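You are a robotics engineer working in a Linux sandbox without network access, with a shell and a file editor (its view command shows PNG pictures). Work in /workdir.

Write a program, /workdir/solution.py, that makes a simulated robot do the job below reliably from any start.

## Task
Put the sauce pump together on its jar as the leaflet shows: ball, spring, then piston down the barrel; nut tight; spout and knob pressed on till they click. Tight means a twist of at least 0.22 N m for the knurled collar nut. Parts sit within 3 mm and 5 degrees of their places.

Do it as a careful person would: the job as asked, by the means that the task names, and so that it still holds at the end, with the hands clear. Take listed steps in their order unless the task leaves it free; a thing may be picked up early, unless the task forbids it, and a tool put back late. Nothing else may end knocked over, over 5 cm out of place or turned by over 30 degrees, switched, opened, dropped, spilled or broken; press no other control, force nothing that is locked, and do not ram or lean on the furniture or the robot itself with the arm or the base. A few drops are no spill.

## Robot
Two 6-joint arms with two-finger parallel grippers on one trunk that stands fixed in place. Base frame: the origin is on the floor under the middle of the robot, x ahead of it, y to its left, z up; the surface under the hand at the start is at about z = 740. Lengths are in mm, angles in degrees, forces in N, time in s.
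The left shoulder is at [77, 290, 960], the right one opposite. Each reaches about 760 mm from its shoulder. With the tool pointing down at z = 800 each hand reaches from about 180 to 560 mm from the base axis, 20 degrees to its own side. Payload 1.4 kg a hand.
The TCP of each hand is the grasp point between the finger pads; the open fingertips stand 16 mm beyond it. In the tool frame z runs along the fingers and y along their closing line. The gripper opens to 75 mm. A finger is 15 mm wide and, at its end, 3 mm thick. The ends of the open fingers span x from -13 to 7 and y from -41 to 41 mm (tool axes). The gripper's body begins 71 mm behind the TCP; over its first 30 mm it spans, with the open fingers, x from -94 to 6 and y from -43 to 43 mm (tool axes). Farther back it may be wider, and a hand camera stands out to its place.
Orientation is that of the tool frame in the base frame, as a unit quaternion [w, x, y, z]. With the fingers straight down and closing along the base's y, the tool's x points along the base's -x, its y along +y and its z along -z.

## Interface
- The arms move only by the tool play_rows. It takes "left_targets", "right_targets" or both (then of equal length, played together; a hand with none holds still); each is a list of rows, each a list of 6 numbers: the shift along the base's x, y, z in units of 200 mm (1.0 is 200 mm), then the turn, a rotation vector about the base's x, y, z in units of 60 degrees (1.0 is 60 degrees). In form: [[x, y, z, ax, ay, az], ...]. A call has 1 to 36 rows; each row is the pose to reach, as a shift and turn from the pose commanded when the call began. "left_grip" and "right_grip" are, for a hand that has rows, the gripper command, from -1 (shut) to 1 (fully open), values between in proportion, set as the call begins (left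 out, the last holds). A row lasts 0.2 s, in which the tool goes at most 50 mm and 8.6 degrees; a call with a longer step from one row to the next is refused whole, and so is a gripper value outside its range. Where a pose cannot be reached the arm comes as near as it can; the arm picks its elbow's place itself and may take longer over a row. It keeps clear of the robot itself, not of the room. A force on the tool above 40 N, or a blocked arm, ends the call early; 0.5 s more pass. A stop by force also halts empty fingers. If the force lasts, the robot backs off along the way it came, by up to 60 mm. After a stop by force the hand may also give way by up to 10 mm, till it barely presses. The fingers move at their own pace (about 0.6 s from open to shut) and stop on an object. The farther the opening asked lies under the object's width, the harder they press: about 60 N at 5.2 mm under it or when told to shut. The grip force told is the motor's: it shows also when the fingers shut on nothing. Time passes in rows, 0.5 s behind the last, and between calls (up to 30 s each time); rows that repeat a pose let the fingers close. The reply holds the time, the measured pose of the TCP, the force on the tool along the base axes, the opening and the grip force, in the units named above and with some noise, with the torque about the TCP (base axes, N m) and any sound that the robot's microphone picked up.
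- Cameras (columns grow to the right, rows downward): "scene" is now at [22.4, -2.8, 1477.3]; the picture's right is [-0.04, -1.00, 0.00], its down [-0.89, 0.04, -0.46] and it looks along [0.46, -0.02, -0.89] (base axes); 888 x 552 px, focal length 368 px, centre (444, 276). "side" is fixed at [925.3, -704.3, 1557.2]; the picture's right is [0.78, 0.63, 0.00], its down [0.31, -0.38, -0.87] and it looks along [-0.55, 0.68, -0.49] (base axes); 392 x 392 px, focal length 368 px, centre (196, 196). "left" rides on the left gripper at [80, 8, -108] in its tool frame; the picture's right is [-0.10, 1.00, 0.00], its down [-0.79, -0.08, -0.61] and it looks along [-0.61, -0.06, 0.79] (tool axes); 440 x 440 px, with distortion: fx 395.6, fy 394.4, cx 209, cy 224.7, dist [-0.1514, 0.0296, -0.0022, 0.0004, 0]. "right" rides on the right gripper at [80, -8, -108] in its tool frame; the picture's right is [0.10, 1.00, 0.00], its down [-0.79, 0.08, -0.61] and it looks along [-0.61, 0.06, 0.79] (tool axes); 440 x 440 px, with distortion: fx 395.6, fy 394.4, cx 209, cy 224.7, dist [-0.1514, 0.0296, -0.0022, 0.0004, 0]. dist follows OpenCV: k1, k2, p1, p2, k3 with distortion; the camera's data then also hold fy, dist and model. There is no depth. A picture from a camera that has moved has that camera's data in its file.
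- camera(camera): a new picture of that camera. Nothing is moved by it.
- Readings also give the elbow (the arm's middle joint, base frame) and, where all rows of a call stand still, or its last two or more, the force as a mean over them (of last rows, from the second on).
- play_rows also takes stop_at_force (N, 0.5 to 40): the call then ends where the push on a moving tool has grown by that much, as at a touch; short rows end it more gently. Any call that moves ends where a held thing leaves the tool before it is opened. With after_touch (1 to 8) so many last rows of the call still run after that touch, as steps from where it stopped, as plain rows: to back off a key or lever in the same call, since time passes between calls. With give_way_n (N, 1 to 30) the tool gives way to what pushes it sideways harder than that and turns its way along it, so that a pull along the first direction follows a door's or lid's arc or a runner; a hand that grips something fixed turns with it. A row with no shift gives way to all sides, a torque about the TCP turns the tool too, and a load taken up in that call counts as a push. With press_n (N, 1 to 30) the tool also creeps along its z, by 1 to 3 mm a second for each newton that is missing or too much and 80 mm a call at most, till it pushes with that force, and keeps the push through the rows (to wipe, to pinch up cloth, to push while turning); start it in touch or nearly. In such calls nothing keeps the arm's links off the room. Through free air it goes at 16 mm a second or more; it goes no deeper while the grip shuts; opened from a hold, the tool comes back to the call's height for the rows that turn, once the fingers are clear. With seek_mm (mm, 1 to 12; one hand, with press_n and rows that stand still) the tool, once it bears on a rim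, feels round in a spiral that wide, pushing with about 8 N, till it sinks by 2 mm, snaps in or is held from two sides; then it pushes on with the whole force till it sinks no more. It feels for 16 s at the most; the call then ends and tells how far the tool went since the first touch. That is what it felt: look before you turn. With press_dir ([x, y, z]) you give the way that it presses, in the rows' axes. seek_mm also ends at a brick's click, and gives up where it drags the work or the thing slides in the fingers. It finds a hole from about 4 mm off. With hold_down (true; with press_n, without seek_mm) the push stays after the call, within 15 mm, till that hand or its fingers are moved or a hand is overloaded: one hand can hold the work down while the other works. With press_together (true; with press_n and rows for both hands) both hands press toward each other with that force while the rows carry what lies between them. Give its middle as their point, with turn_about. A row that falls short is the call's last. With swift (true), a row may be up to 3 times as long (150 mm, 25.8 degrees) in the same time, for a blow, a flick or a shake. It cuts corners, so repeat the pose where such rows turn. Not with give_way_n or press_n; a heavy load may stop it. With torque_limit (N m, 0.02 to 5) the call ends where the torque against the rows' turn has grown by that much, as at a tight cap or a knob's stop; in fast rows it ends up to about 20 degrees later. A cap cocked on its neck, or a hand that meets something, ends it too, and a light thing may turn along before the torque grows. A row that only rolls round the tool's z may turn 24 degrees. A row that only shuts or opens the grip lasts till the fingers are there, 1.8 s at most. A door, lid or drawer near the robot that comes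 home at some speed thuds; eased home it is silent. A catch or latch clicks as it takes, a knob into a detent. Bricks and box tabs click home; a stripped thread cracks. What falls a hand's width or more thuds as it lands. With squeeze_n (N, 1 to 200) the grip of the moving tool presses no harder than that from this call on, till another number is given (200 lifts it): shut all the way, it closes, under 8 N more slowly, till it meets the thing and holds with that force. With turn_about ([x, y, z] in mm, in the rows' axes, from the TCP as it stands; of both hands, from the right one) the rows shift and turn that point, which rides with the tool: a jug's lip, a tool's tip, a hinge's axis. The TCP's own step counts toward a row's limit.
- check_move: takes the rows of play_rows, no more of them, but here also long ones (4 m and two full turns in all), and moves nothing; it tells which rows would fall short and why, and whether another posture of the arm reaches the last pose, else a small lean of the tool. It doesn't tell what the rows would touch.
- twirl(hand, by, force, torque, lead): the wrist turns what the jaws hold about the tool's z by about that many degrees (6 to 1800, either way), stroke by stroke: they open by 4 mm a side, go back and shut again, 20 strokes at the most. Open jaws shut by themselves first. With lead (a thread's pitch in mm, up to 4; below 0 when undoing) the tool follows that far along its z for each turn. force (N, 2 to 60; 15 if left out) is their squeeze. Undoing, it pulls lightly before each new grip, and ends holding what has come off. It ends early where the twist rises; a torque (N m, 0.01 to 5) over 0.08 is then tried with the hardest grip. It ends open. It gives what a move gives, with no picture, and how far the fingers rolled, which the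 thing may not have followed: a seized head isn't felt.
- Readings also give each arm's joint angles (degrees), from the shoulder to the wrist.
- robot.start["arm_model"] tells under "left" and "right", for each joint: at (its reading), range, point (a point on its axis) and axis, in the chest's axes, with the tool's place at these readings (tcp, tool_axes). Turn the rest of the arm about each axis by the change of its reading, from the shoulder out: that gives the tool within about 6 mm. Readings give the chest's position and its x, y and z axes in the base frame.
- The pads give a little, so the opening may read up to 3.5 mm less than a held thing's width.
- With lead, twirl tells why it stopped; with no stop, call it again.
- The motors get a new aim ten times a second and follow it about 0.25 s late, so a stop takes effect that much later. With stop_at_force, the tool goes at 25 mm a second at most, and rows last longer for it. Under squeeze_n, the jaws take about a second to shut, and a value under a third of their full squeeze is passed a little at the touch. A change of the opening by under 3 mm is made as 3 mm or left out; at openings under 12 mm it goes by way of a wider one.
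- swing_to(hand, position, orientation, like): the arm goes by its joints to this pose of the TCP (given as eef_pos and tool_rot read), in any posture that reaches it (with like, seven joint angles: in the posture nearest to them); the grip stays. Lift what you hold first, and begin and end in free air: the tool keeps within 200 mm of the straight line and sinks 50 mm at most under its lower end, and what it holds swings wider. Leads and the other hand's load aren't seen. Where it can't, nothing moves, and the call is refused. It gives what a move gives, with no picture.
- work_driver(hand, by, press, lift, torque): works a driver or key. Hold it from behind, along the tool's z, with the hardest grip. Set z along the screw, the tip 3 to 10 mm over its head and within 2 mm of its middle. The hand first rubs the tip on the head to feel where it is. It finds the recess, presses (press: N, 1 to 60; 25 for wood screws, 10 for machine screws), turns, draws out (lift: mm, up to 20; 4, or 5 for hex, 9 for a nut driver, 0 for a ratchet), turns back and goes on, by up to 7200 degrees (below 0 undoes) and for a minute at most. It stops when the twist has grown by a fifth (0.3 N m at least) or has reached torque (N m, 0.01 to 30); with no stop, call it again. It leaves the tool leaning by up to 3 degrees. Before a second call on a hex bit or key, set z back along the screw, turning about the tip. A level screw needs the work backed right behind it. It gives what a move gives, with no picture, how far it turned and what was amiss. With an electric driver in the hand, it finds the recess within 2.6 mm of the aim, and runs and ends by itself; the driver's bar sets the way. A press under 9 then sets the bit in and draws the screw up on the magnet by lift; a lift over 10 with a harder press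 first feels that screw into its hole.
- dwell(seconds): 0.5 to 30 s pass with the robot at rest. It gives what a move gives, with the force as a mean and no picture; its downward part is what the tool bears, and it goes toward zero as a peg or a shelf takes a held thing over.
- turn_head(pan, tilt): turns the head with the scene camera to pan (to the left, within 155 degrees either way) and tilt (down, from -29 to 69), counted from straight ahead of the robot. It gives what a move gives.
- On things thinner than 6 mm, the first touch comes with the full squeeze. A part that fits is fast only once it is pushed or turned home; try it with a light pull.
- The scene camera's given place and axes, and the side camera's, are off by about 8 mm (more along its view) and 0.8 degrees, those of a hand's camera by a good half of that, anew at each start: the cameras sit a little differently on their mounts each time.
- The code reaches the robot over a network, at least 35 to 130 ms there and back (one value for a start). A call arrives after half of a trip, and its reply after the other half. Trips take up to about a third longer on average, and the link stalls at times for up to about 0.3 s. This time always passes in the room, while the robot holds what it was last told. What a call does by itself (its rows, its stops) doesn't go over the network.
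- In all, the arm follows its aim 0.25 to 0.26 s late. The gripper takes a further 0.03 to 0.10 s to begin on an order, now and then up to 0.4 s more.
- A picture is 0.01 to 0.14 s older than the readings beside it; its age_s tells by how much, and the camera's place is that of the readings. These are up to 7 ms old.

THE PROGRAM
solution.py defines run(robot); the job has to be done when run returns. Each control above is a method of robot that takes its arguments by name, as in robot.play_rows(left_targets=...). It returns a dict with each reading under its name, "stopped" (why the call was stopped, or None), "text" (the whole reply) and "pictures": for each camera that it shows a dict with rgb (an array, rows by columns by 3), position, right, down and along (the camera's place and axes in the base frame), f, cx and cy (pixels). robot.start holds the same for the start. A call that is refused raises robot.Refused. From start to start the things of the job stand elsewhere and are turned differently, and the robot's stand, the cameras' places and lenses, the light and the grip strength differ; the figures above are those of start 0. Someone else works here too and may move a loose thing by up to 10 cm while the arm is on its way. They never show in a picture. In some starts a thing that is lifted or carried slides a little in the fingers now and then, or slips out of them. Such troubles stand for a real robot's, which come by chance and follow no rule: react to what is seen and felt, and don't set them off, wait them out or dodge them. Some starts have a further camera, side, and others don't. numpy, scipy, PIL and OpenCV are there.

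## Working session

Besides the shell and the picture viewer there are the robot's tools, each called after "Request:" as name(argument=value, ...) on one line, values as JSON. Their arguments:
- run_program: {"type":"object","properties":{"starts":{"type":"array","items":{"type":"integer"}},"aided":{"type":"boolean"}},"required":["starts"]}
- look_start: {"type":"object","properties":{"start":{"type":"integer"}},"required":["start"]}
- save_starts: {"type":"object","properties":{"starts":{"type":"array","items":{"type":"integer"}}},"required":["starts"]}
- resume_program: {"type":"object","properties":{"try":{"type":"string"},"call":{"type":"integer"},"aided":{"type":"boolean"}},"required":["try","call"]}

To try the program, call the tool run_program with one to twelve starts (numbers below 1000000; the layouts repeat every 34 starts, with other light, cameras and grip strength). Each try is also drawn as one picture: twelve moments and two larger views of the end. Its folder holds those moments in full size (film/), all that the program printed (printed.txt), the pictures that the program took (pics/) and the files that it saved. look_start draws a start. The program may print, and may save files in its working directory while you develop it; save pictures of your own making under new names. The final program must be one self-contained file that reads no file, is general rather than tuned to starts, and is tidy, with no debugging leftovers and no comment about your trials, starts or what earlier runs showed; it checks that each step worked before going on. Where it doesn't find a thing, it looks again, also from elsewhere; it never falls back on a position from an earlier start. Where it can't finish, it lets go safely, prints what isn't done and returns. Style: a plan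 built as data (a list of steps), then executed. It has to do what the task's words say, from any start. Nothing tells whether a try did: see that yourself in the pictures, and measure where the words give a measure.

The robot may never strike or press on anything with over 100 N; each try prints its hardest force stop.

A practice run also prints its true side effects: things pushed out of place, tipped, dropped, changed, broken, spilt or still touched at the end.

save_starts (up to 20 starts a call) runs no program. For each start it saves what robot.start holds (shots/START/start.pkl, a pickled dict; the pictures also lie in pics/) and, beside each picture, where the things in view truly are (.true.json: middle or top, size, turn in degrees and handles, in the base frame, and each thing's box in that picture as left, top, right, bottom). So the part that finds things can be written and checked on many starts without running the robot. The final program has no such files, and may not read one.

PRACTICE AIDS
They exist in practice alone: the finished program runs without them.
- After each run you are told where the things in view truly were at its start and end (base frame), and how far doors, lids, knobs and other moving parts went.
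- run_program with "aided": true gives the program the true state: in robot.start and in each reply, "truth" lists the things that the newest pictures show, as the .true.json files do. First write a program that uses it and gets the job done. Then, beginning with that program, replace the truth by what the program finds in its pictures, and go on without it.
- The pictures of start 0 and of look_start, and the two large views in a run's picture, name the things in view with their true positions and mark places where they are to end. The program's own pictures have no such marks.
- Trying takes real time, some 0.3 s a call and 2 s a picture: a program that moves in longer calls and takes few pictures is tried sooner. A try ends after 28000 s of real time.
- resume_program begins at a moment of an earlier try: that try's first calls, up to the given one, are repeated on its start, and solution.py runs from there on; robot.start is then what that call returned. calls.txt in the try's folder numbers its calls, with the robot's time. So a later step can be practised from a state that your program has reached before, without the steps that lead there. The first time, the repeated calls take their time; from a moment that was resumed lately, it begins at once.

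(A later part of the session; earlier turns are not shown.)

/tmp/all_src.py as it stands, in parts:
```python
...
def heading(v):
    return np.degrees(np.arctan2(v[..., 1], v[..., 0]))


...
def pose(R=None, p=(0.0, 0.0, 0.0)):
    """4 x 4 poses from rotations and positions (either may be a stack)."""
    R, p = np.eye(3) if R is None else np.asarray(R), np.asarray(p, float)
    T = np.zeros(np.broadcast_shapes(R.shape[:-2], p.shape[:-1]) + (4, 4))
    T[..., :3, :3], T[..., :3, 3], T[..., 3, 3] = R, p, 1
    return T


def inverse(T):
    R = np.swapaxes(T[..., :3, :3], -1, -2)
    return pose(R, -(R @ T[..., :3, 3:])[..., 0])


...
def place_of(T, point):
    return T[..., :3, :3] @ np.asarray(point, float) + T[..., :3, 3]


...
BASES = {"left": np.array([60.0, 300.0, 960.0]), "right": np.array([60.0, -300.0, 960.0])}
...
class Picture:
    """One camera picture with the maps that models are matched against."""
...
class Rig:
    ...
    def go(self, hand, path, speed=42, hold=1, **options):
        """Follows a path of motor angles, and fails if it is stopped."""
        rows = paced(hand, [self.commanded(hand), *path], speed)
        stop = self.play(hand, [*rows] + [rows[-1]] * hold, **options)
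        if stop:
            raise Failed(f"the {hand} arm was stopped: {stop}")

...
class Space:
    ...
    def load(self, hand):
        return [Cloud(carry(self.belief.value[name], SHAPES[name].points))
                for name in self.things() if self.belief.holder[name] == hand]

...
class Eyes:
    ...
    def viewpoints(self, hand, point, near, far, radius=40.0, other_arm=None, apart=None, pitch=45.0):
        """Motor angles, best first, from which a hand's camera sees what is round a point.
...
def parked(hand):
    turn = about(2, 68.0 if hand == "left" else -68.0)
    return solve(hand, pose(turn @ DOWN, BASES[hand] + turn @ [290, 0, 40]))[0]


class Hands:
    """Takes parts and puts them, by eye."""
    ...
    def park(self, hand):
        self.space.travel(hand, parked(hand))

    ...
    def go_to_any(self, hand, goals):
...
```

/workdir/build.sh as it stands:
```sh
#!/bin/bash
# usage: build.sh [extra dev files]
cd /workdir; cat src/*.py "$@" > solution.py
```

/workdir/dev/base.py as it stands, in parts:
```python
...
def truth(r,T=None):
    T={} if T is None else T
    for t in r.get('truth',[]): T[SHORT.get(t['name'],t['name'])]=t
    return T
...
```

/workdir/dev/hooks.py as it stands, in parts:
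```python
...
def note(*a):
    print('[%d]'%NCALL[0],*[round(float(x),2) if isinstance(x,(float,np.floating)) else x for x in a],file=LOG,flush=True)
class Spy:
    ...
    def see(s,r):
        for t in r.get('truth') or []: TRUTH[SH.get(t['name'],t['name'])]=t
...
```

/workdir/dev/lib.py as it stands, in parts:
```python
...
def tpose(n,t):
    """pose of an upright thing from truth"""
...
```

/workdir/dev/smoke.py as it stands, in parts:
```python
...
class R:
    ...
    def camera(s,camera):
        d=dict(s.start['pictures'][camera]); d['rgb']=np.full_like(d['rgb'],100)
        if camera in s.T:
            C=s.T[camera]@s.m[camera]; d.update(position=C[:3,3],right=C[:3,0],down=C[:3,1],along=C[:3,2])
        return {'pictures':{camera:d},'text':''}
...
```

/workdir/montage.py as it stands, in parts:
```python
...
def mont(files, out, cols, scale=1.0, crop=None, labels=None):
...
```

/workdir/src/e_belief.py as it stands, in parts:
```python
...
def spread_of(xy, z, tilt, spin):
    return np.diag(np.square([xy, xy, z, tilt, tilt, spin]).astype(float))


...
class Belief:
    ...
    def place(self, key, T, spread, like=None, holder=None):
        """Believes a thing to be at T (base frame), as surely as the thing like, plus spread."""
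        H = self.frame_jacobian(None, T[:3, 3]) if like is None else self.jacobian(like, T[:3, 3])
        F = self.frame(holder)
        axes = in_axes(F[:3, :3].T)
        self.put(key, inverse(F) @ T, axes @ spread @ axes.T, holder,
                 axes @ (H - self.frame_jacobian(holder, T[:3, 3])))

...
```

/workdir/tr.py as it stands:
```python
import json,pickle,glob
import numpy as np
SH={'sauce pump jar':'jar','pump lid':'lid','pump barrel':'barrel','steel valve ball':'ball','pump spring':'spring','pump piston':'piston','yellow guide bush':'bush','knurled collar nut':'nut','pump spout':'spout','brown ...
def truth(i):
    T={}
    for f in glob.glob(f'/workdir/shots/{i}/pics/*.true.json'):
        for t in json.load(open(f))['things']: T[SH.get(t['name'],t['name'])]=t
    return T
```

```bash
cd /workdir && ls runs | tr '\n' ' ' && ls runs/014_start2 | head -20 && ls runs/014_start2/pics | head -8 && cat montage.py && python3 - <<'E'
exec(open('dev/lib.py').read())
for i in range(34):
    T=truth(i)
    B=tpose('board',T['board']); Bi=inverse(B)
    print(i,'B',B[:2,3].round(),round(heading(B[:3,0])),' '.join('%s(%.0f,%.0f%s)'%(n[:3],*place_of(Bi,T[n]['centre'])[:2],'' if T[n].get('tilt',0)<5 else ' t%d'%T[n]['tilt']) for n in ('leaflet','jar','lid','barrel','spring','piston','bush','nut','knob') if n in T))
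E
```

```text
003_start18 004_start3 005_start25 006_start18 006_start19 007_start28 008_start15 008_start2 009_start3 010_start18 011_start15 011_start2 012_start17 012_start2 013_start17 013_start2 014_start12 014_start2 015_start2 016_start2 017_start2 018_start2 019_start2 calls.txt
cp_101.pkl
cp_145.pkl
cp_187.pkl
cp_223.pkl
cp_245.pkl
cp_274.pkl
cp_58.pkl
film
film.png
log.txt
o001_scene.jpg
o002_left.jpg
o003_left.jpg
o004_right.jpg
o005_right.jpg
o006_left.jpg
o007_left.jpg
o008_left.jpg
o009_left.jpg
000_left.json
000_left.png
000_right.json
000_right.png
000_scene.json
000_scene.png
000_side.json
000_side.png
import sys
from PIL import Image, ImageDraw
def mont(files, out, cols, scale=1.0, crop=None, labels=None):
    ims=[]
    for i,f in enumerate(files):
        im=Image.open(f).convert('RGB') if isinstance(f,str) else Image.fromarray(f)
        if crop: im=im.crop(crop)
        if scale!=1: im=im.resize((int(im.width*scale),int(im.height*scale)),Image.LANCZOS)
        d=ImageDraw.Draw(im); d.text((3,3),str(labels[i]) if labels else (f[-28:] if isinstance(f,str) else str(i)),fill=(255,255,0))
        ims.append(im)
    w=max(i.width for i in ims);h=max(i.height for i in ims)
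    rows=(len(ims)+cols-1)//cols
    M=Image.new('RGB',(w*cols,h*rows))
    for k,im in enumerate(ims): M.paste(im,((k%cols)*w,(k//cols)*h))
    M.save(out)
0 B [389.  55.] 0 jar(76,-70) lid(129,276) bar(-27,328) spr(-140,200) pis(123,72) bus(37,-197) nut(-120,-244) kno(-132,-407)
1 B [397. 104.] 3 jar(98,9) lid(4,370) bar(142,143) spr(-119,-34) pis(-20,122) bus(-127,-157) nut(-126,-387) kno(93,-393)
2 B [365. 127.] 3 lea(367,253) jar(-67,-2) lid(130,323) bar(-136,184) spr(-26,203) pis(1,-128) bus(111,16) nut(-121,-241) kno(-42,-236)
3 B [366.  94.] 0 lea(343,200) jar(66,-31) lid(74,355) bar(-93,214) spr(-59,356) pis(-142,-63) bus(-124,-139) nut(-8,-233) kno(-48,-319)
4 B [393. 154.] 1 jar(73,30) lid(121,240) bar(-124,91) spr(-10,355) pis(-140,-124) bus(-129,-24) nut(-16,-432 t16) kno(-130,-353)
5 B [344.  54.] -1 jar(47,-92) lid(24,365) bar(132,260) spr(133,158) pis(185,120 t49) bus(-163,-21 t32) nut(-140,-331) kno(-57,-397)
6 B [347.  74.] 0 jar(94,-81) lid(135,349) bar(122,44) spr(-134,301) pis(-109,45) bus(-164,-113 t31) nut(-73,-370) kno(44,-400)
7 B [395. 150.] 0 jar(-60,-7) lid(90,376) bar(-107,101) spr(182,199 t90) pis(-9,140) bus(19,-131) nut(-107,-230) kno(39,-419)
8 B [345. 100.] 0 jar(85,18) lid(-85,350) bar(-9,188) spr(-108,-35) pis(55,-202) bus(164,-234 t31) nut(-129,-244) kno(26,-404)
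9 B [454.  90.] -1 jar(-69,-22) lid(79,292) bar(-133,114) spr(-184,213 t90) pis(143,-39) bus(-69,-188) nut(-103,-273) kno(-64,-427 t31)
10 B [438. 105.] 1 jar(-2,-54) lid(111,296) bar(116,90) spr(-134,68) pis(139,-158) bus(125,10) nut(-74,-265) kno(-119,-392)
11 B [459.   6.] 3 jar(-103,6) lid(78,395) bar(212,96 t87) spr(96,256) pis(122,-95) bus(18,-158) nut(-74,-245) kno(-74,-427 t31)
12 B [495.   0.] 0 jar(-90,-50) lid(48,369) bar(27,146) spr(-55,337) pis(140,-224) bus(141,-52) nut(-100,-261) kno(60,-233)
13 B [407.  90.] -3 jar(-48,-48) lid(-4,345) bar(133,-70) spr(127,121) pis(-205,45 t97) bus(-21,-173) nut(-120,-434 t16) kno(-147,-266)Traceback (most recent call last):
  File "<stdin>", line 4, in <module>
KeyError: 'board'
```

View /workdir/v/f2.png

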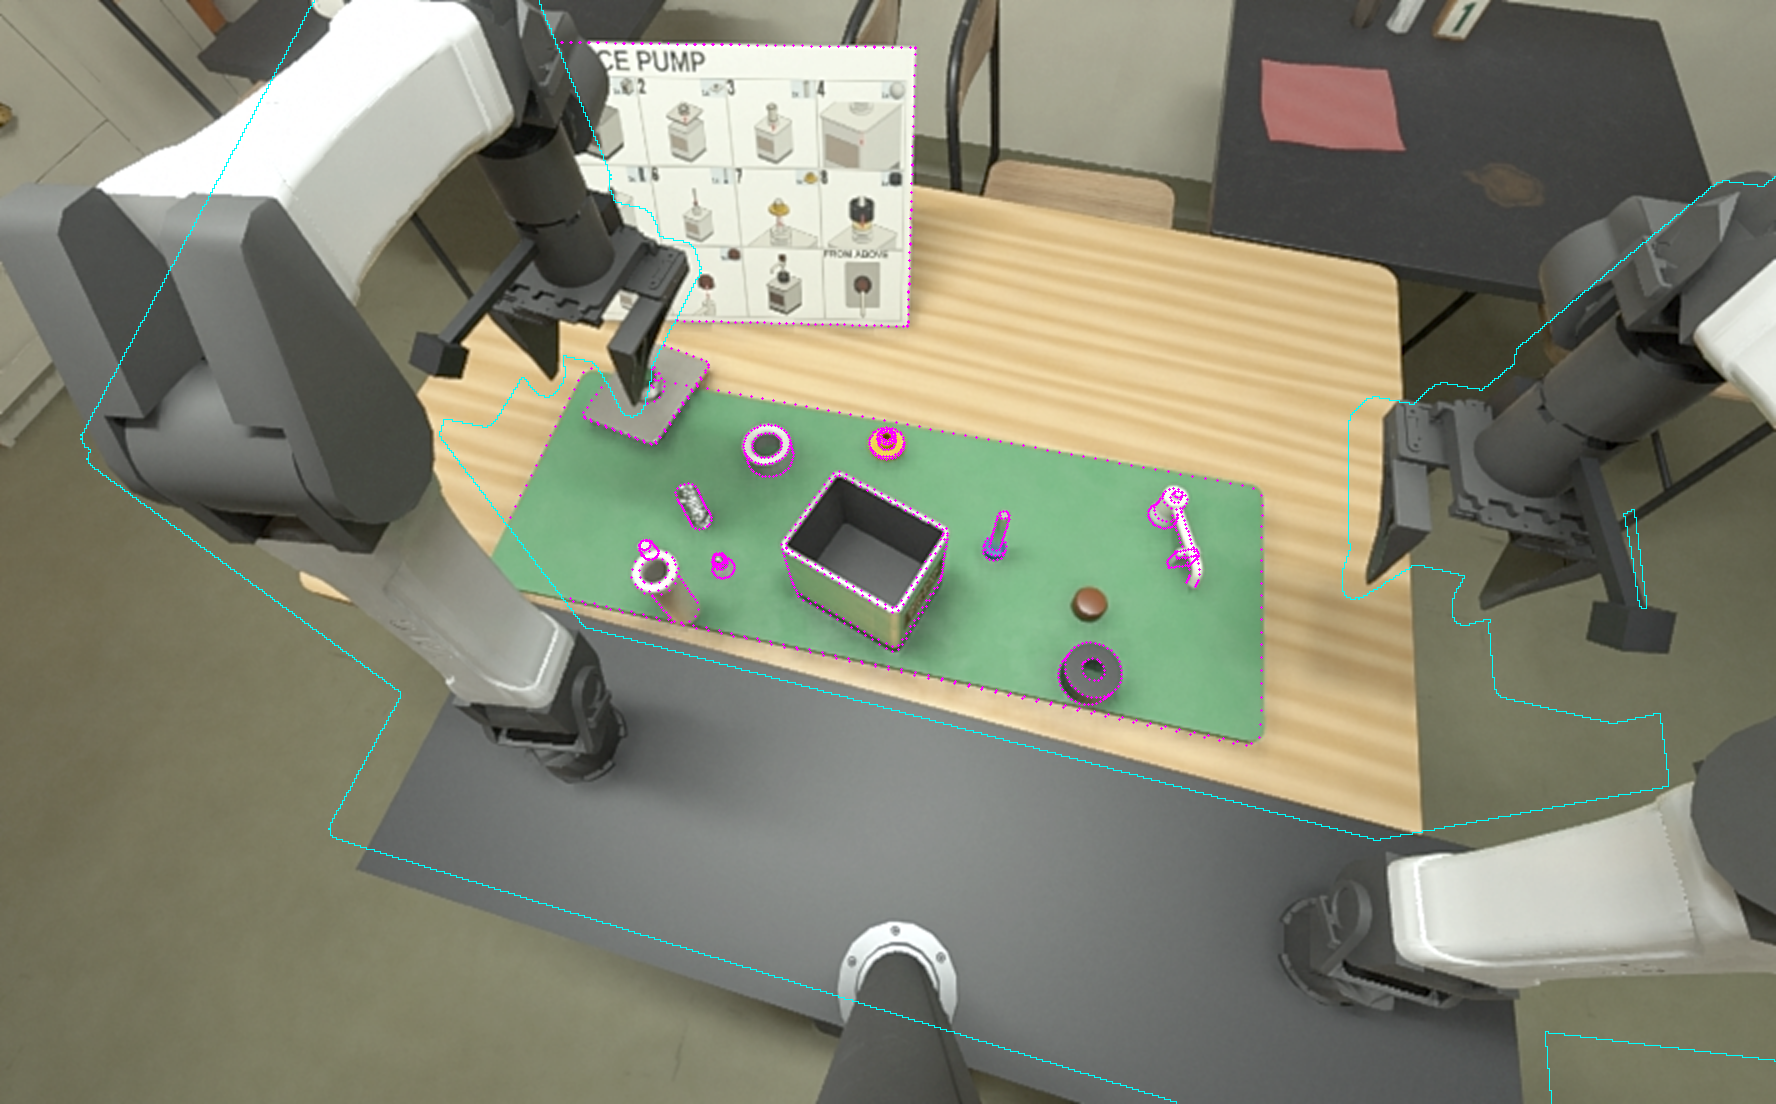

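```bash
cd /workdir && cat > dev/collect.py <<'E'
def run(robot):
    spy=Spy(robot); H=Hands(spy); b=H.belief; rec=[]
    def shoot(cam):
        r=robot.camera(camera=cam); spy.see(r); rec.append((cam,r['pictures'][cam],{k:v for k,v in H.rig.reply.items() if k not in('pictures','truth')}))
    robot.turn_head(pan=0,tilt=62)
    for h in BASES: H.rig.go(h,[parked(h)])
    shoot('scene')
    T=TRUTH
    if 'board' in T: B=tpose('board',T['board'])
    else: B=pose(p=[400,100,750])
    b.place('board',B,spread_of(1,.05,.01,.5))
    for n in ('jar','leaflet'):
        if n in T: b.place(n,tpose(n,T[n]),spread_of(2,.1,.05,2))
    for h,ys in (('left',(300,60)),('right',(-300,-60))):
        for y in ys:
            if H.go_to_any(h,H.eyes.viewpoints(h,place_of(B,[0,y,30]),380,460,150,pitch=55)): shoot(h)
            else: note('no view',h,y)
        H.park(h)
    pickle.dump((robot.start,rec,TRUTH),open('rec.pkl','wb'))
E
./build.sh dev/hooks.py dev/collect.py && python3 dev/smoke.py 4 && python3 dev/smoke.py 12 && cat /tmp/smoke/log.txt
```

```text
ok sim 23.8 real 0.13991570472717285
ok sim 24.6 real 0.183274507522583
```

Request:
run_program(starts=[38,39,40,41,43,45,47,48,50,52,56,60], aided=true)

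```text
start 38: the program ran to its end; ended at 26 s after 20 calls; force stops 0; side effects: none; picture: runs/020_start38/film.png
truly, at the start (base frame, mm): sauce pump jar middle [465.0, 185.0, 810.0], turned 0.0 degrees; pump lid middle [510.0, 396.0, 766.0], turned 153.0 degrees; pump barrel middle [267.0, 243.0, 805.0], turned -125.0 degrees; steel valve ball middle [310.0, 312.0, 772.0], turned -89.0 degrees; pump spring middle [377.0, 509.0, 782.0], turned -80.0 degrees; pump piston middle [255.0, 28.0, 793.0], turned -8.0 degrees; yellow guide bush middle [264.0, 128.0, 762.0], turned 46.0 degrees; knurled collar nut middle [384.0, -278.0, 763.0], turned -81.0 degrees; pump spout middle [450.0, -170.0, 779.0], turned -69.0 degrees; brown pump knob middle [269.0, -201.0, 760.0], turned 47.0 degrees; green pump board middle [393.0, 154.0, 759.0], turned -89.0 degrees
truly, at the end (base frame, mm): sauce pump jar middle [465.0, 185.0, 810.0], turned 0.0 degrees; pump lid middle [510.0, 396.0, 766.0], turned 153.0 degrees; pump barrel middle [267.0, 243.0, 805.0], turned -125.0 degrees; steel valve ball middle [310.0, 312.0, 772.0], turned -89.0 degrees; pump spring middle [377.0, 509.0, 782.0], turned -80.0 degrees; pump piston middle [255.0, 28.0, 793.0], turned -8.0 degrees; yellow guide bush middle [264.0, 128.0, 762.0], turned 46.0 degrees; knurled collar nut middle [384.0, -278.0, 763.0], turned -81.0 degrees; pump spout middle [450.0, -170.0, 779.0], turned -69.0 degrees; brown pump knob middle [269.0, -201.0, 760.0], turned 47.0 degrees

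start 39: the program ran to its end; ended at 27 s after 20 calls; force stops 0; side effects: none; picture: runs/020_start39/film.png
truly, at the start (base frame, mm): sauce pump jar middle [389.0, -40.0, 810.0], turned 166.0 degrees; pump lid middle [374.0, 419.0, 766.0], turned 102.0 degrees; pump barrel middle [482.0, 311.0, 805.0], turned -101.0 degrees; steel valve ball middle [266.0, 215.0, 772.0], turned -91.0 degrees; pump spring middle [480.0, 209.0, 782.0], turned 176.0 degrees; pump piston middle [531.0, 171.0, 776.0], turned 16.0 degrees; yellow guide bush middle [181.0, 36.0, 756.0], turned 1.0 degrees; knurled collar nut middle [198.0, -275.0, 765.0], turned 180.0 degrees; pump spout middle [391.0, -271.0, 779.0], turned -71.0 degrees; brown pump knob middle [279.0, -342.0, 760.0], turned -147.0 degrees; green pump board middle [344.0, 54.0, 759.0], turned -91.0 degrees; sauce pump leaflet middle [646.0, 334.0, 873.0], turned -95.0 degrees
truly, at the end (base frame, mm): sauce pump jar middle [389.0, -40.0, 810.0], turned 166.0 degrees; pump lid middle [374.0, 419.0, 766.0], turned 102.0 degrees; pump barrel middle [482.0, 311.0, 805.0], turned -101.0 degrees; steel valve ball middle [266.0, 215.0, 772.0], turned -91.0 degrees; pump spring middle [480.0, 209.0, 782.0], turned 176.0 degrees; pump piston middle [531.0, 171.0, 776.0], turned 16.0 degrees; yellow guide bush middle [181.0, 36.0, 756.0], turned 1.0 degrees; knurled collar nut middle [198.0, -275.0, 765.0], turned 180.0 degrees; pump spout middle [391.0, -271.0, 779.0], turned -71.0 degrees; brown pump knob middle [279.0, -342.0, 760.0], turned -147.0 degrees

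start 40: the program ran to its end; ended at 28 s after 20 calls; force stops 0; side effects: none; picture: runs/020_start40/film.png
truly, at the start (base frame, mm): sauce pump jar middle [441.0, -7.0, 810.0], turned 121.0 degrees; pump lid middle [482.0, 423.0, 766.0], turned 12.0 degrees; pump barrel middle [469.0, 118.0, 805.0], turned -143.0 degrees; steel valve ball middle [268.0, 234.0, 772.0], turned -90.0 degrees; pump spring middle [213.0, 375.0, 782.0], turned -119.0 degrees; pump piston middle [238.0, 119.0, 793.0], turned -61.0 degrees; yellow guide bush middle [183.0, -39.0, 756.0], turned 63.0 degrees; knurled collar nut middle [273.0, -296.0, 765.0], turned 136.0 degrees; pump spout middle [396.0, -251.0, 779.0], turned -70.0 degrees; brown pump knob middle [391.0, -327.0, 760.0], turned -22.0 degrees; green pump board middle [347.0, 74.0, 759.0], turned -90.0 degrees
truly, at the end (base frame, mm): sauce pump jar middle [441.0, -7.0, 810.0], turned 121.0 degrees; pump lid middle [482.0, 423.0, 766.0], turned 12.0 degrees; pump barrel middle [469.0, 118.0, 805.0], turned -143.0 degrees; steel valve ball middle [268.0, 234.0, 772.0], turned -90.0 degrees; pump spring middle [213.0, 375.0, 782.0], turned -119.0 degrees; pump piston middle [238.0, 119.0, 793.0], turned -61.0 degrees; yellow guide bush middle [183.0, -39.0, 756.0], turned 63.0 degrees; knurled collar nut middle [273.0, -296.0, 765.0], turned 136.0 degrees; pump spout middle [396.0, -251.0, 779.0], turned -70.0 degrees; brown pump knob middle [391.0, -327.0, 760.0], turned -22.0 degrees

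start 41: the program ran to its end; ended at 27 s after 20 calls; force stops 0; side effects: none; picture: runs/020_start41/film.png
truly, at the start (base frame, mm): sauce pump jar middle [335.0, 143.0, 810.0], turned -79.0 degrees; pump lid middle [485.0, 526.0, 766.0], turned -140.0 degrees; pump barrel middle [288.0, 251.0, 805.0], turned 127.0 degrees; steel valve ball middle [315.0, 310.0, 772.0], turned -90.0 degrees; pump spring middle [577.0, 349.0, 751.0], turned 90.0 degrees; pump piston middle [386.0, 290.0, 793.0], turned -100.0 degrees; yellow guide bush middle [414.0, 19.0, 762.0], turned 32.0 degrees; knurled collar nut middle [288.0, -80.0, 765.0], turned 83.0 degrees; pump spout middle [446.0, -174.0, 779.0], turned -70.0 degrees; brown pump knob middle [434.0, -269.0, 760.0], turned -172.0 degrees; green pump board middle [395.0, 150.0, 759.0], turned -90.0 degrees
truly, at the end (base frame, mm): sauce pump jar middle [335.0, 143.0, 810.0], turned -79.0 degrees; pump lid middle [485.0, 526.0, 766.0], turned -140.0 degrees; pump barrel middle [288.0, 251.0, 805.0], turned 127.0 degrees; steel valve ball middle [315.0, 310.0, 772.0], turned -90.0 degrees; pump spring middle [577.0, 349.0, 751.0], turned 90.0 degrees; pump piston middle [386.0, 290.0, 793.0], turned -100.0 degrees; yellow guide bush middle [414.0, 19.0, 762.0], turned 32.0 degrees; knurled collar nut middle [288.0, -80.0, 765.0], turned 83.0 degrees; pump spout middle [446.0, -174.0, 779.0], turned -70.0 degrees; brown pump knob middle [434.0, -269.0, 760.0], turned -172.0 degrees

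start 43: the program ran to its end; ended at 27 s after 20 calls; force stops 0; side effects: none; picture: runs/020_start43/film.png
truly, at the start (base frame, mm): sauce pump jar middle [385.0, 70.0, 810.0], turned 15.0 degrees; pump lid middle [538.0, 381.0, 766.0], turned -155.0 degrees; pump barrel middle [323.0, 206.0, 805.0], turned 97.0 degrees; steel valve ball middle [376.0, 251.0, 772.0], turned -91.0 degrees; pump spring middle [274.0, 306.0, 751.0], turned -95.0 degrees; pump piston middle [596.0, 49.0, 793.0], turned -106.0 degrees; yellow guide bush middle [382.0, -96.0, 762.0], turned 80.0 degrees; knurled collar nut middle [346.0, -181.0, 765.0], turned -162.0 degrees; pump spout middle [500.0, -235.0, 779.0], turned -71.0 degrees; brown pump knob middle [383.0, -336.0, 758.0], turned -25.0 degrees; green pump board middle [454.0, 90.0, 759.0], turned -91.0 degrees
truly, at the end (base frame, mm): sauce pump jar middle [385.0, 70.0, 810.0], turned 15.0 degrees; pump lid middle [538.0, 381.0, 766.0], turned -155.0 degrees; pump barrel middle [323.0, 206.0, 805.0], turned 97.0 degrees; steel valve ball middle [376.0, 251.0, 772.0], turned -91.0 degrees; pump spring middle [274.0, 306.0, 751.0], turned -95.0 degrees; pump piston middle [596.0, 49.0, 793.0], turned -106.0 degrees; yellow guide bush middle [382.0, -96.0, 762.0], turned 80.0 degrees; knurled collar nut middle [346.0, -181.0, 765.0], turned -162.0 degrees; pump spout middle [500.0, -235.0, 779.0], turned -71.0 degrees; brown pump knob middle [383.0, -336.0, 758.0], turned -25.0 degrees

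start 45: the program ran to its end; ended at 28 s after 20 calls; force stops 0; side effects: none; picture: runs/020_start45/film.png
truly, at the start (base frame, mm): sauce pump jar middle [356.0, 7.0, 810.0], turned -31.0 degrees; pump lid middle [516.0, 405.0, 766.0], turned -99.0 degrees; pump barrel middle [666.0, 113.0, 758.0], turned 105.0 degrees; steel valve ball middle [370.0, 161.0, 772.0], turned -87.0 degrees; pump spring middle [541.0, 267.0, 782.0], turned 2.0 degrees; pump piston middle [586.0, -82.0, 793.0], turned 133.0 degrees; yellow guide bush middle [485.0, -151.0, 762.0], turned -49.0 degrees; knurled collar nut middle [398.0, -243.0, 765.0], turned -87.0 degrees; pump spout middle [528.0, -315.0, 779.0], turned -67.0 degrees; brown pump knob middle [407.0, -424.0, 758.0], turned -175.0 degrees; green pump board middle [459.0, 6.0, 759.0], turned -87.0 degrees
truly, at the end (base frame, mm): sauce pump jar middle [356.0, 7.0, 810.0], turned -31.0 degrees; pump lid middle [516.0, 405.0, 766.0], turned -99.0 degrees; pump barrel middle [666.0, 113.0, 758.0], turned 105.0 degrees; steel valve ball middle [370.0, 161.0, 772.0], turned -87.0 degrees; pump spring middle [541.0, 267.0, 782.0], turned 2.0 degrees; pump piston middle [586.0, -82.0, 793.0], turned 133.0 degrees; yellow guide bush middle [485.0, -151.0, 762.0], turned -49.0 degrees; knurled collar nut middle [398.0, -243.0, 765.0], turned -87.0 degrees; pump spout middle [528.0, -315.0, 779.0], turned -67.0 degrees; brown pump knob middle [407.0, -424.0, 758.0], turned -175.0 degrees

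start 47: the program ran to its end; ended at 26 s after 20 calls; force stops 0; side effects: none; picture: runs/020_start47/film.png
truly, at the start (base frame, mm): sauce pump jar middle [357.0, 45.0, 810.0], turned -112.0 degrees; pump lid middle [421.0, 435.0, 766.0], turned -174.0 degrees; pump barrel middle [536.0, 13.0, 805.0], turned 152.0 degrees; steel valve ball middle [335.0, 254.0, 772.0], turned -93.0 degrees; pump spring middle [540.0, 204.0, 782.0], turned 107.0 degrees; pump piston middle [205.0, 146.0, 748.0], turned 94.0 degrees; yellow guide bush middle [377.0, -82.0, 762.0], turned 14.0 degrees; knurled collar nut middle [264.0, -337.0, 762.0], turned -160.0 degrees; pump spout middle [441.0, -237.0, 779.0], turned -73.0 degrees; brown pump knob middle [246.0, -168.0, 760.0], turned -36.0 degrees; green pump board middle [407.0, 90.0, 759.0], turned -93.0 degrees
truly, at the end (base frame, mm): sauce pump jar middle [357.0, 45.0, 810.0], turned -112.0 degrees; pump lid middle [421.0, 435.0, 766.0], turned -174.0 degrees; pump barrel middle [536.0, 13.0, 805.0], turned 152.0 degrees; steel valve ball middle [335.0, 254.0, 772.0], turned -93.0 degrees; pump spring middle [540.0, 204.0, 782.0], turned 107.0 degrees; pump piston middle [205.0, 146.0, 748.0], turned 94.0 degrees; yellow guide bush middle [377.0, -82.0, 762.0], turned 14.0 degrees; knurled collar nut middle [264.0, -337.0, 762.0], turned -160.0 degrees; pump spout middle [441.0, -237.0, 779.0], turned -73.0 degrees; brown pump knob middle [246.0, -168.0, 760.0], turned -36.0 degrees

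start 48: the program ran to its end; ended at 26 s after 20 calls; force stops 0; side effects: none; picture: runs/020_start48/film.png
truly, at the start (base frame, mm): sauce pump jar middle [461.0, -50.0, 810.0], turned -113.0 degrees; pump lid middle [636.0, 221.0, 766.0], turned -100.0 degrees; pump barrel middle [559.0, 327.0, 805.0], turned 8.0 degrees; steel valve ball middle [415.0, 110.0, 772.0], turned -90.0 degrees; pump spring middle [374.0, 217.0, 782.0], turned -59.0 degrees; pump piston middle [515.0, -196.0, 793.0], turned 36.0 degrees; yellow guide bush middle [332.0, -15.0, 756.0], turned 20.0 degrees; knurled collar nut middle [348.0, -292.0, 765.0], turned 89.0 degrees; pump spout middle [546.0, -374.0, 779.0], turned -70.0 degrees; brown pump knob middle [435.0, -379.0, 760.0], turned -14.0 degrees; green pump board middle [495.0, -50.0, 759.0], turned -90.0 degrees
truly, at the end (base frame, mm): sauce pump jar middle [461.0, -50.0, 810.0], turned -113.0 degrees; pump lid middle [636.0, 221.0, 766.0], turned -100.0 degrees; pump barrel middle [559.0, 327.0, 805.0], turned 8.0 degrees; steel valve ball middle [415.0, 110.0, 772.0], turned -90.0 degrees; pump spring middle [374.0, 217.0, 782.0], turned -59.0 degrees; pump piston middle [515.0, -196.0, 793.0], turned 36.0 degrees; yellow guide bush middle [332.0, -15.0, 756.0], turned 20.0 degrees; knurled collar nut middle [348.0, -292.0, 765.0], turned 89.0 degrees; pump spout middle [546.0, -374.0, 779.0], turned -70.0 degrees; brown pump knob middle [435.0, -379.0, 760.0], turned -14.0 degrees

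start 50: the program ran to its end; ended at 28 s after 20 calls; force stops 0; side effects: none; picture: runs/020_start50/film.png
truly, at the start (base frame, mm): sauce pump jar middle [450.0, 18.0, 810.0], turned 169.0 degrees; pump lid middle [427.0, 454.0, 766.0], turned -126.0 degrees; pump barrel middle [379.0, 257.0, 805.0], turned -109.0 degrees; steel valve ball middle [312.0, 270.0, 772.0], turned -90.0 degrees; pump spring middle [513.0, 292.0, 782.0], turned 153.0 degrees; pump piston middle [601.0, -14.0, 749.0], turned 82.0 degrees; yellow guide bush middle [257.0, 223.0, 762.0], turned 18.0 degrees; knurled collar nut middle [274.0, -235.0, 765.0], turned 31.0 degrees; pump spout middle [440.0, -215.0, 779.0], turned -70.0 degrees; brown pump knob middle [305.0, -320.0, 756.0], turned 13.0 degrees; green pump board middle [391.0, 110.0, 759.0], turned -90.0 degrees
truly, at the end (base frame, mm): sauce pump jar middle [450.0, 18.0, 810.0], turned 169.0 degrees; pump lid middle [427.0, 454.0, 766.0], turned -126.0 degrees; pump barrel middle [379.0, 257.0, 805.0], turned -109.0 degrees; steel valve ball middle [312.0, 270.0, 772.0], turned -90.0 degrees; pump spring middle [513.0, 292.0, 782.0], turned 153.0 degrees; pump piston middle [601.0, -14.0, 749.0], turned 82.0 degrees; yellow guide bush middle [257.0, 223.0, 762.0], turned 18.0 degrees; knurled collar nut middle [274.0, -235.0, 765.0], turned 31.0 degrees; pump spout middle [440.0, -215.0, 779.0], turned -70.0 degrees; brown pump knob middle [305.0, -320.0, 756.0], turned 13.0 degrees

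start 52: the program ran to its end; ended at 26 s after 20 calls; force stops 0; side effects: none; picture: runs/020_start52/film.png
truly, at the start (base frame, mm): sauce pump jar middle [403.0, -87.0, 810.0], turned -120.0 degrees; pump lid middle [478.0, 227.0, 766.0], turned -87.0 degrees; pump barrel middle [587.0, 295.0, 805.0], turned -118.0 degrees; steel valve ball middle [405.0, 71.0, 772.0], turned -87.0 degrees; pump spring middle [681.0, 78.0, 751.0], turned -86.0 degrees; pump piston middle [712.0, -271.0, 749.0], turned 76.0 degrees; yellow guide bush middle [473.0, -263.0, 762.0], turned 151.0 degrees; knurled collar nut middle [370.0, -370.0, 765.0], turned -66.0 degrees; pump spout middle [559.0, -406.0, 779.0], turned -67.0 degrees; brown pump knob middle [535.0, -328.0, 760.0], turned 49.0 degrees; green pump board middle [493.0, -85.0, 759.0], turned -87.0 degrees
truly, at the end (base frame, mm): sauce pump jar middle [403.0, -87.0, 810.0], turned -120.0 degrees; pump lid middle [478.0, 227.0, 766.0], turned -87.0 degrees; pump barrel middle [587.0, 295.0, 805.0], turned -118.0 degrees; steel valve ball middle [405.0, 71.0, 772.0], turned -87.0 degrees; pump spring middle [681.0, 78.0, 751.0], turned -86.0 degrees; pump piston middle [712.0, -271.0, 749.0], turned 76.0 degrees; yellow guide bush middle [473.0, -263.0, 762.0], turned 151.0 degrees; knurled collar nut middle [370.0, -370.0, 765.0], turned -66.0 degrees; pump spout middle [559.0, -406.0, 779.0], turned -67.0 degrees; brown pump knob middle [535.0, -328.0, 760.0], turned 49.0 degrees

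start 56: the program ran to its end; ended at 26 s after 20 calls; force stops 0; side effects: none; picture: runs/020_start56/film.png
truly, at the start (base frame, mm): sauce pump jar middle [473.0, 42.0, 810.0], turned 16.0 degrees; pump lid middle [552.0, 354.0, 766.0], turned 149.0 degrees; pump barrel middle [670.0, -193.0, 758.0], turned 83.0 degrees; steel valve ball middle [380.0, 156.0, 772.0], turned -92.0 degrees; pump spring middle [433.0, 151.0, 782.0], turned -165.0 degrees; pump piston middle [599.0, 122.0, 793.0], turned 5.0 degrees; yellow guide bush middle [298.0, 120.0, 757.0], turned 105.0 degrees; knurled collar nut middle [386.0, -258.0, 765.0], turned -12.0 degrees; pump spout middle [495.0, -332.0, 779.0], turned -72.0 degrees; brown pump knob middle [306.0, -350.0, 760.0], turned -165.0 degrees; green pump board middle [455.0, -6.0, 759.0], turned -92.0 degrees
truly, at the end (base frame, mm): sauce pump jar middle [473.0, 42.0, 810.0], turned 16.0 degrees; pump lid middle [552.0, 354.0, 766.0], turned 149.0 degrees; pump barrel middle [670.0, -193.0, 758.0], turned 83.0 degrees; steel valve ball middle [380.0, 156.0, 772.0], turned -92.0 degrees; pump spring middle [433.0, 151.0, 782.0], turned -165.0 degrees; pump piston middle [599.0, 122.0, 793.0], turned 5.0 degrees; yellow guide bush middle [298.0, 120.0, 757.0], turned 105.0 degrees; knurled collar nut middle [386.0, -258.0, 765.0], turned -12.0 degrees; pump spout middle [495.0, -332.0, 779.0], turned -72.0 degrees; brown pump knob middle [306.0, -350.0, 760.0], turned -165.0 degrees

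start 60: the program ran to its end; ended at 25 s after 20 calls; force stops 0; side effects: none; picture: runs/020_start60/film.png
truly, at the start (base frame, mm): sauce pump jar middle [305.0, 153.0, 810.0], turned 4.0 degrees; pump lid middle [480.0, 408.0, 766.0], turned -177.0 degrees; pump barrel middle [616.0, 29.0, 759.0], turned 103.0 degrees; steel valve ball middle [318.0, 281.0, 772.0], turned -91.0 degrees; pump spring middle [437.0, 515.0, 782.0], turned 120.0 degrees; pump piston middle [259.0, -28.0, 793.0], turned 36.0 degrees; yellow guide bush middle [536.0, -92.0, 762.0], turned 10.0 degrees; knurled collar nut middle [265.0, -160.0, 765.0], turned 62.0 degrees; pump spout middle [444.0, -204.0, 779.0], turned -71.0 degrees; brown pump knob middle [296.0, -244.0, 760.0], turned -164.0 degrees; green pump board middle [396.0, 121.0, 759.0], turned -91.0 degrees
truly, at the end (base frame, mm): sauce pump jar middle [305.0, 153.0, 810.0], turned 4.0 degrees; pump lid middle [480.0, 408.0, 766.0], turned -177.0 degrees; pump barrel middle [616.0, 29.0, 759.0], turned 103.0 degrees; steel valve ball middle [318.0, 281.0, 772.0], turned -91.0 degrees; pump spring middle [437.0, 515.0, 782.0], turned 120.0 degrees; pump piston middle [259.0, -28.0, 793.0], turned 36.0 degrees; yellow guide bush middle [536.0, -92.0, 762.0], turned 10.0 degrees; knurled collar nut middle [265.0, -160.0, 765.0], turned 62.0 degrees; pump spout middle [444.0, -204.0, 779.0], turned -71.0 degrees; brown pump knob middle [296.0, -244.0, 760.0], turned -164.0 degrees
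```

```bash
cd /workdir && cat runs/020_*/log.txt | head; python3 - <<'E'
exec(open('dev/lib.py').read())
ims=[];lab=[]
for s in (38,39,43,48,52,56):
    st,rec,T=pickle.load(open(f'runs/020_start{s}/rec.pkl','rb'))
    ims.append(np.ascontiguousarray(rec[0][1]['rgb'][40:400,130:760])); lab.append(s)
mont(ims,'v/a.png',2,1.4,labels=lab)
ims=[];lab=[]
for s in (38,39,52):
    st,rec,T=pickle.load(open(f'runs/020_start{s}/rec.pkl','rb'))
    for c,d,r in rec[1:]: ims.append(np.ascontiguousarray(d['rgb'][::-1,::-1])); lab.append('%d %s'%(s,c))
mont(ims,'v/b.png',4,1,labels=lab)
E
```

```text
(no output)
```

View /workdir/v/a.png

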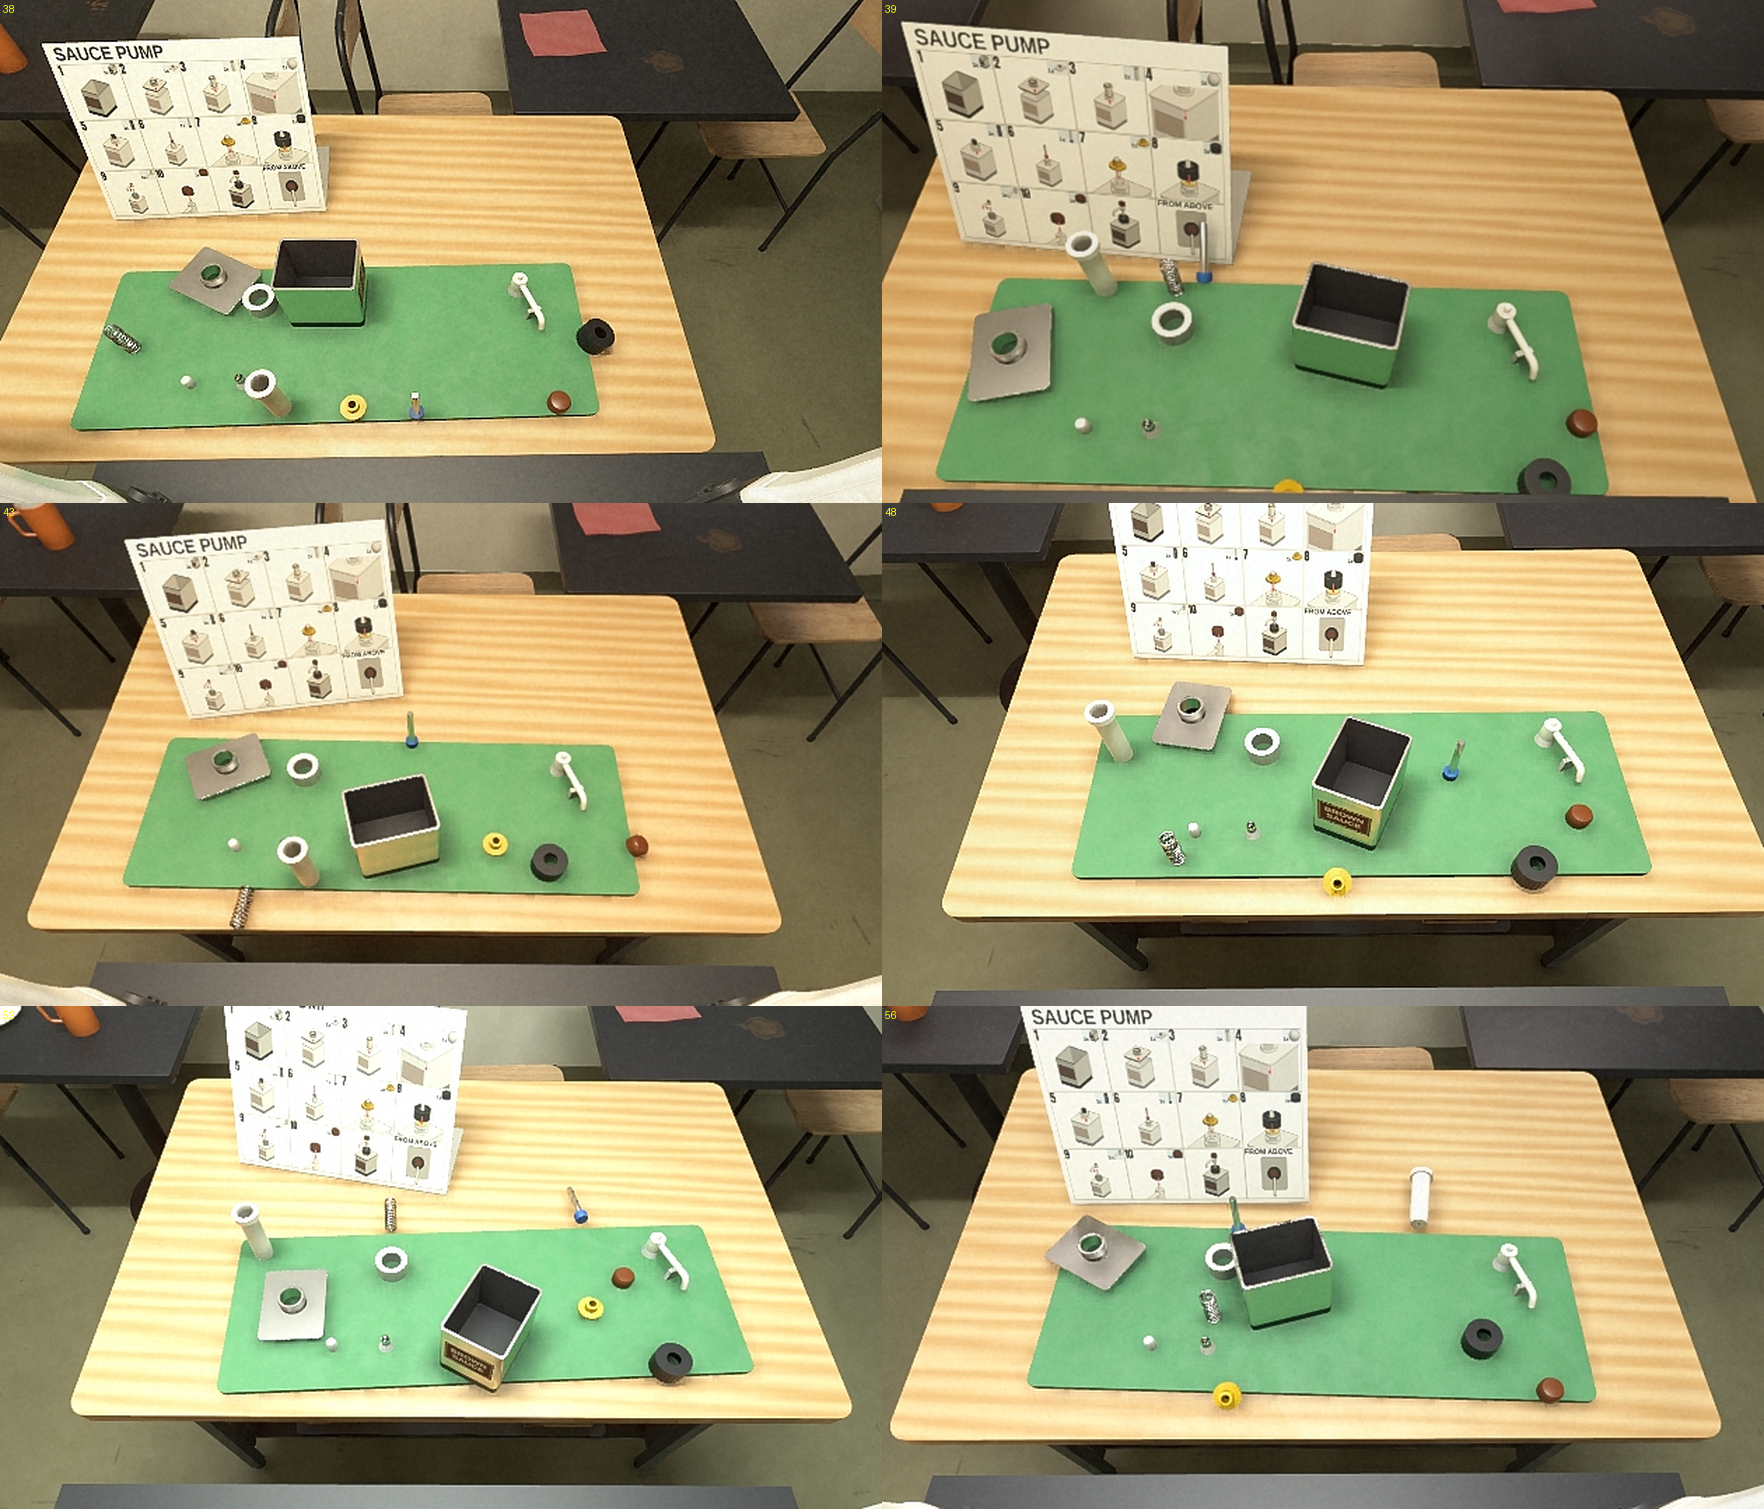

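View /workdir/v/b.png

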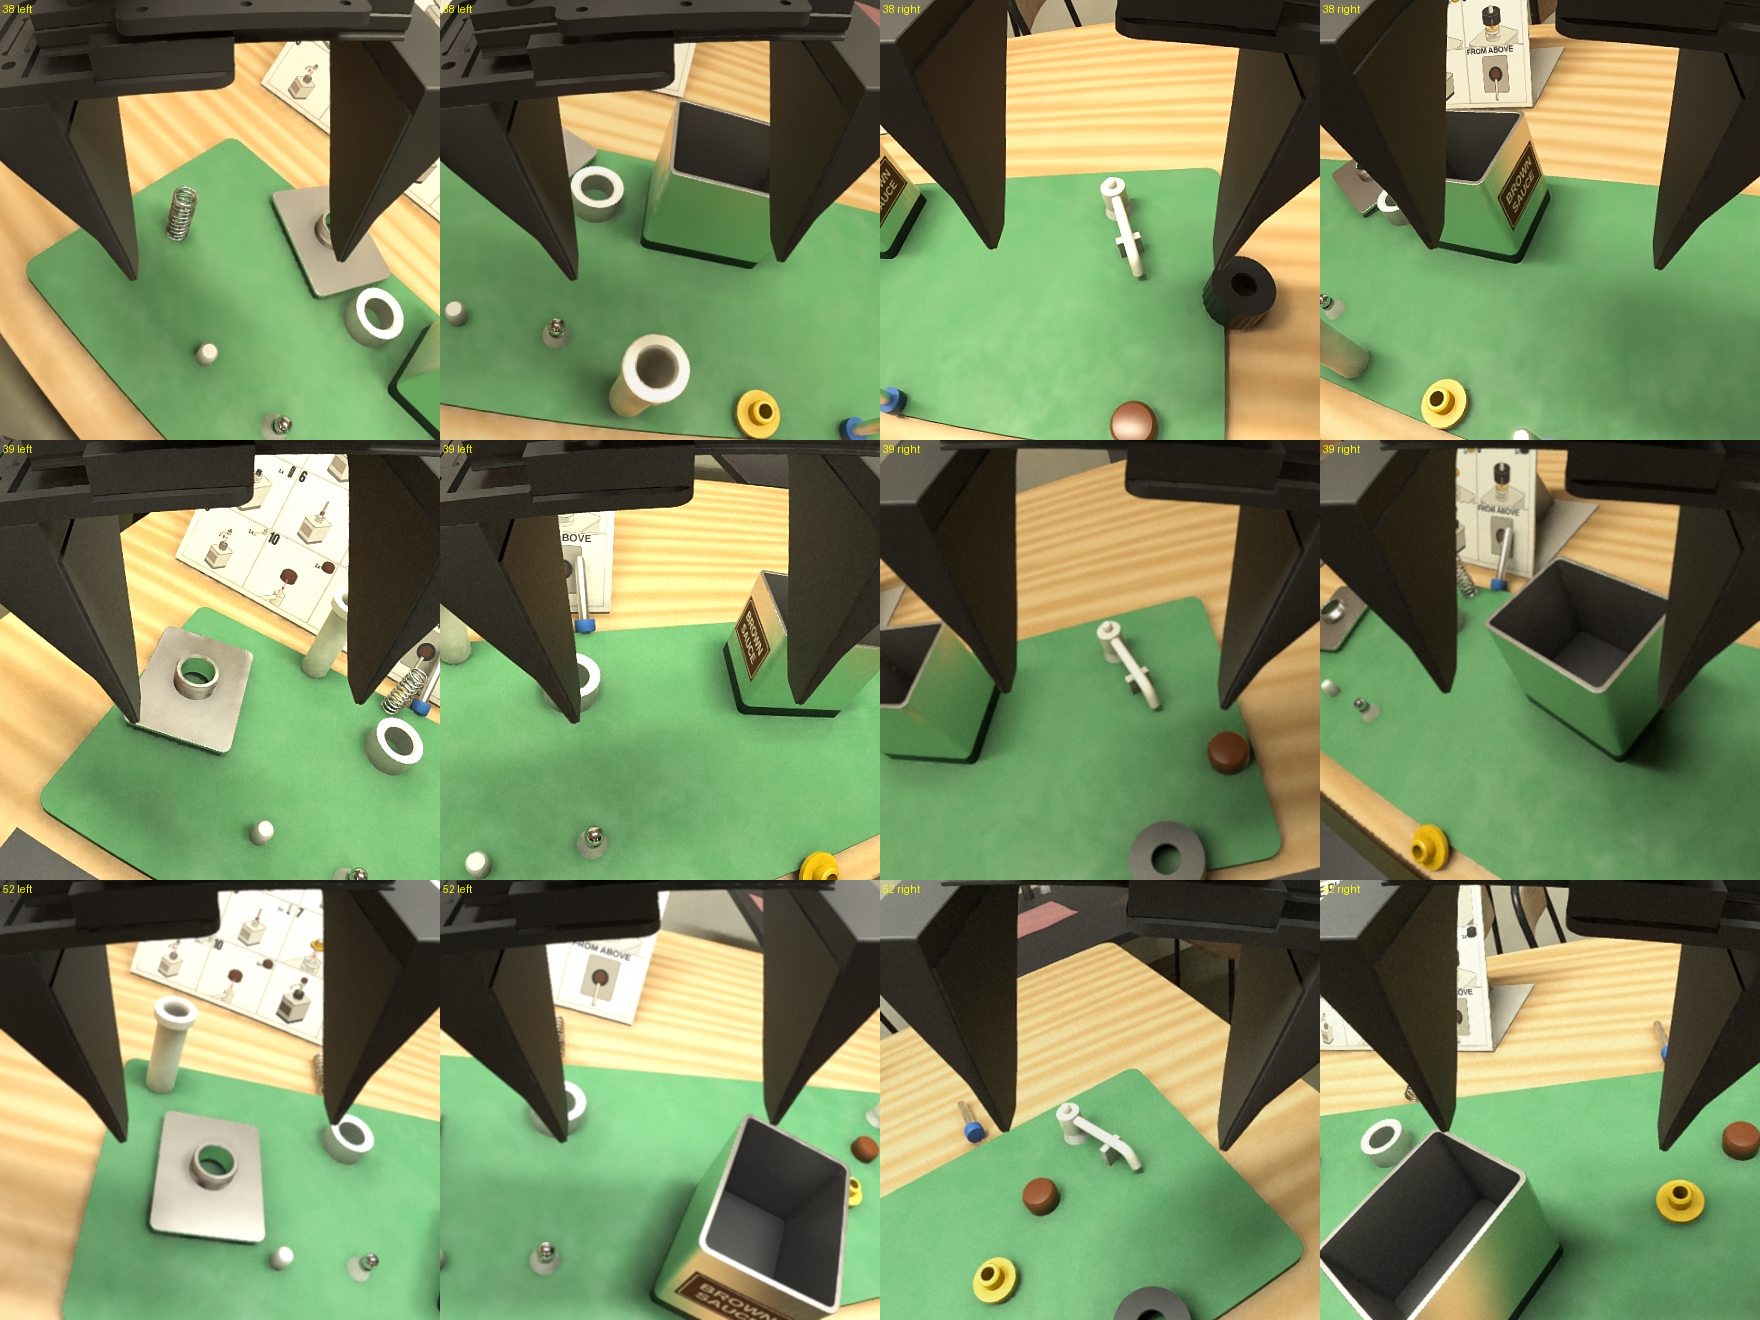

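```bash
cd /workdir && cat > dev/classes.py <<'E'
exec(open('dev/lib.py').read())
PAL={'green':(0,140,0),'wood':(150,110,60),'yellow':(255,255,0),'blue':(0,80,255),'brown':(255,0,0),'black':(60,0,90),'white':(255,255,255)}
def cmap(p):
    names=list(PAL); S=np.stack([p.colours[n] for n in names],-1)
    im=np.array([PAL[n] for n in names])[S.argmax(-1)]*np.clip(S.max(-1,keepdims=True),0,1)
    im[S.max(-1)<.3]=(0,255,255)
    return im.astype(np.uint8)
if __name__=='__main__':
    ims=[];lab=[]
    for s in map(int,sys.argv[1:]):
        st,rec,T=pickle.load(open(f'runs/020_start{s}/rec.pkl','rb'))
        p=Picture('scene',rec[0][1],None); print(s,p.gain)
        ims.append(np.ascontiguousarray(cmap(p)[40:400,130:760])); lab.append(s)
    mont(ims,'v/a.png',2,1.3,labels=lab)
E
python3 dev/classes.py 38 39 43 48 52 56
```

```text
38 [0.7  0.82 0.79]
39 [0.82 0.96 0.95]
43 [0.66 0.79 0.77]
48 [0.62 0.71 0.64]
52 [0.6  0.66 0.58]
56 [0.69 0.77 0.67]
```

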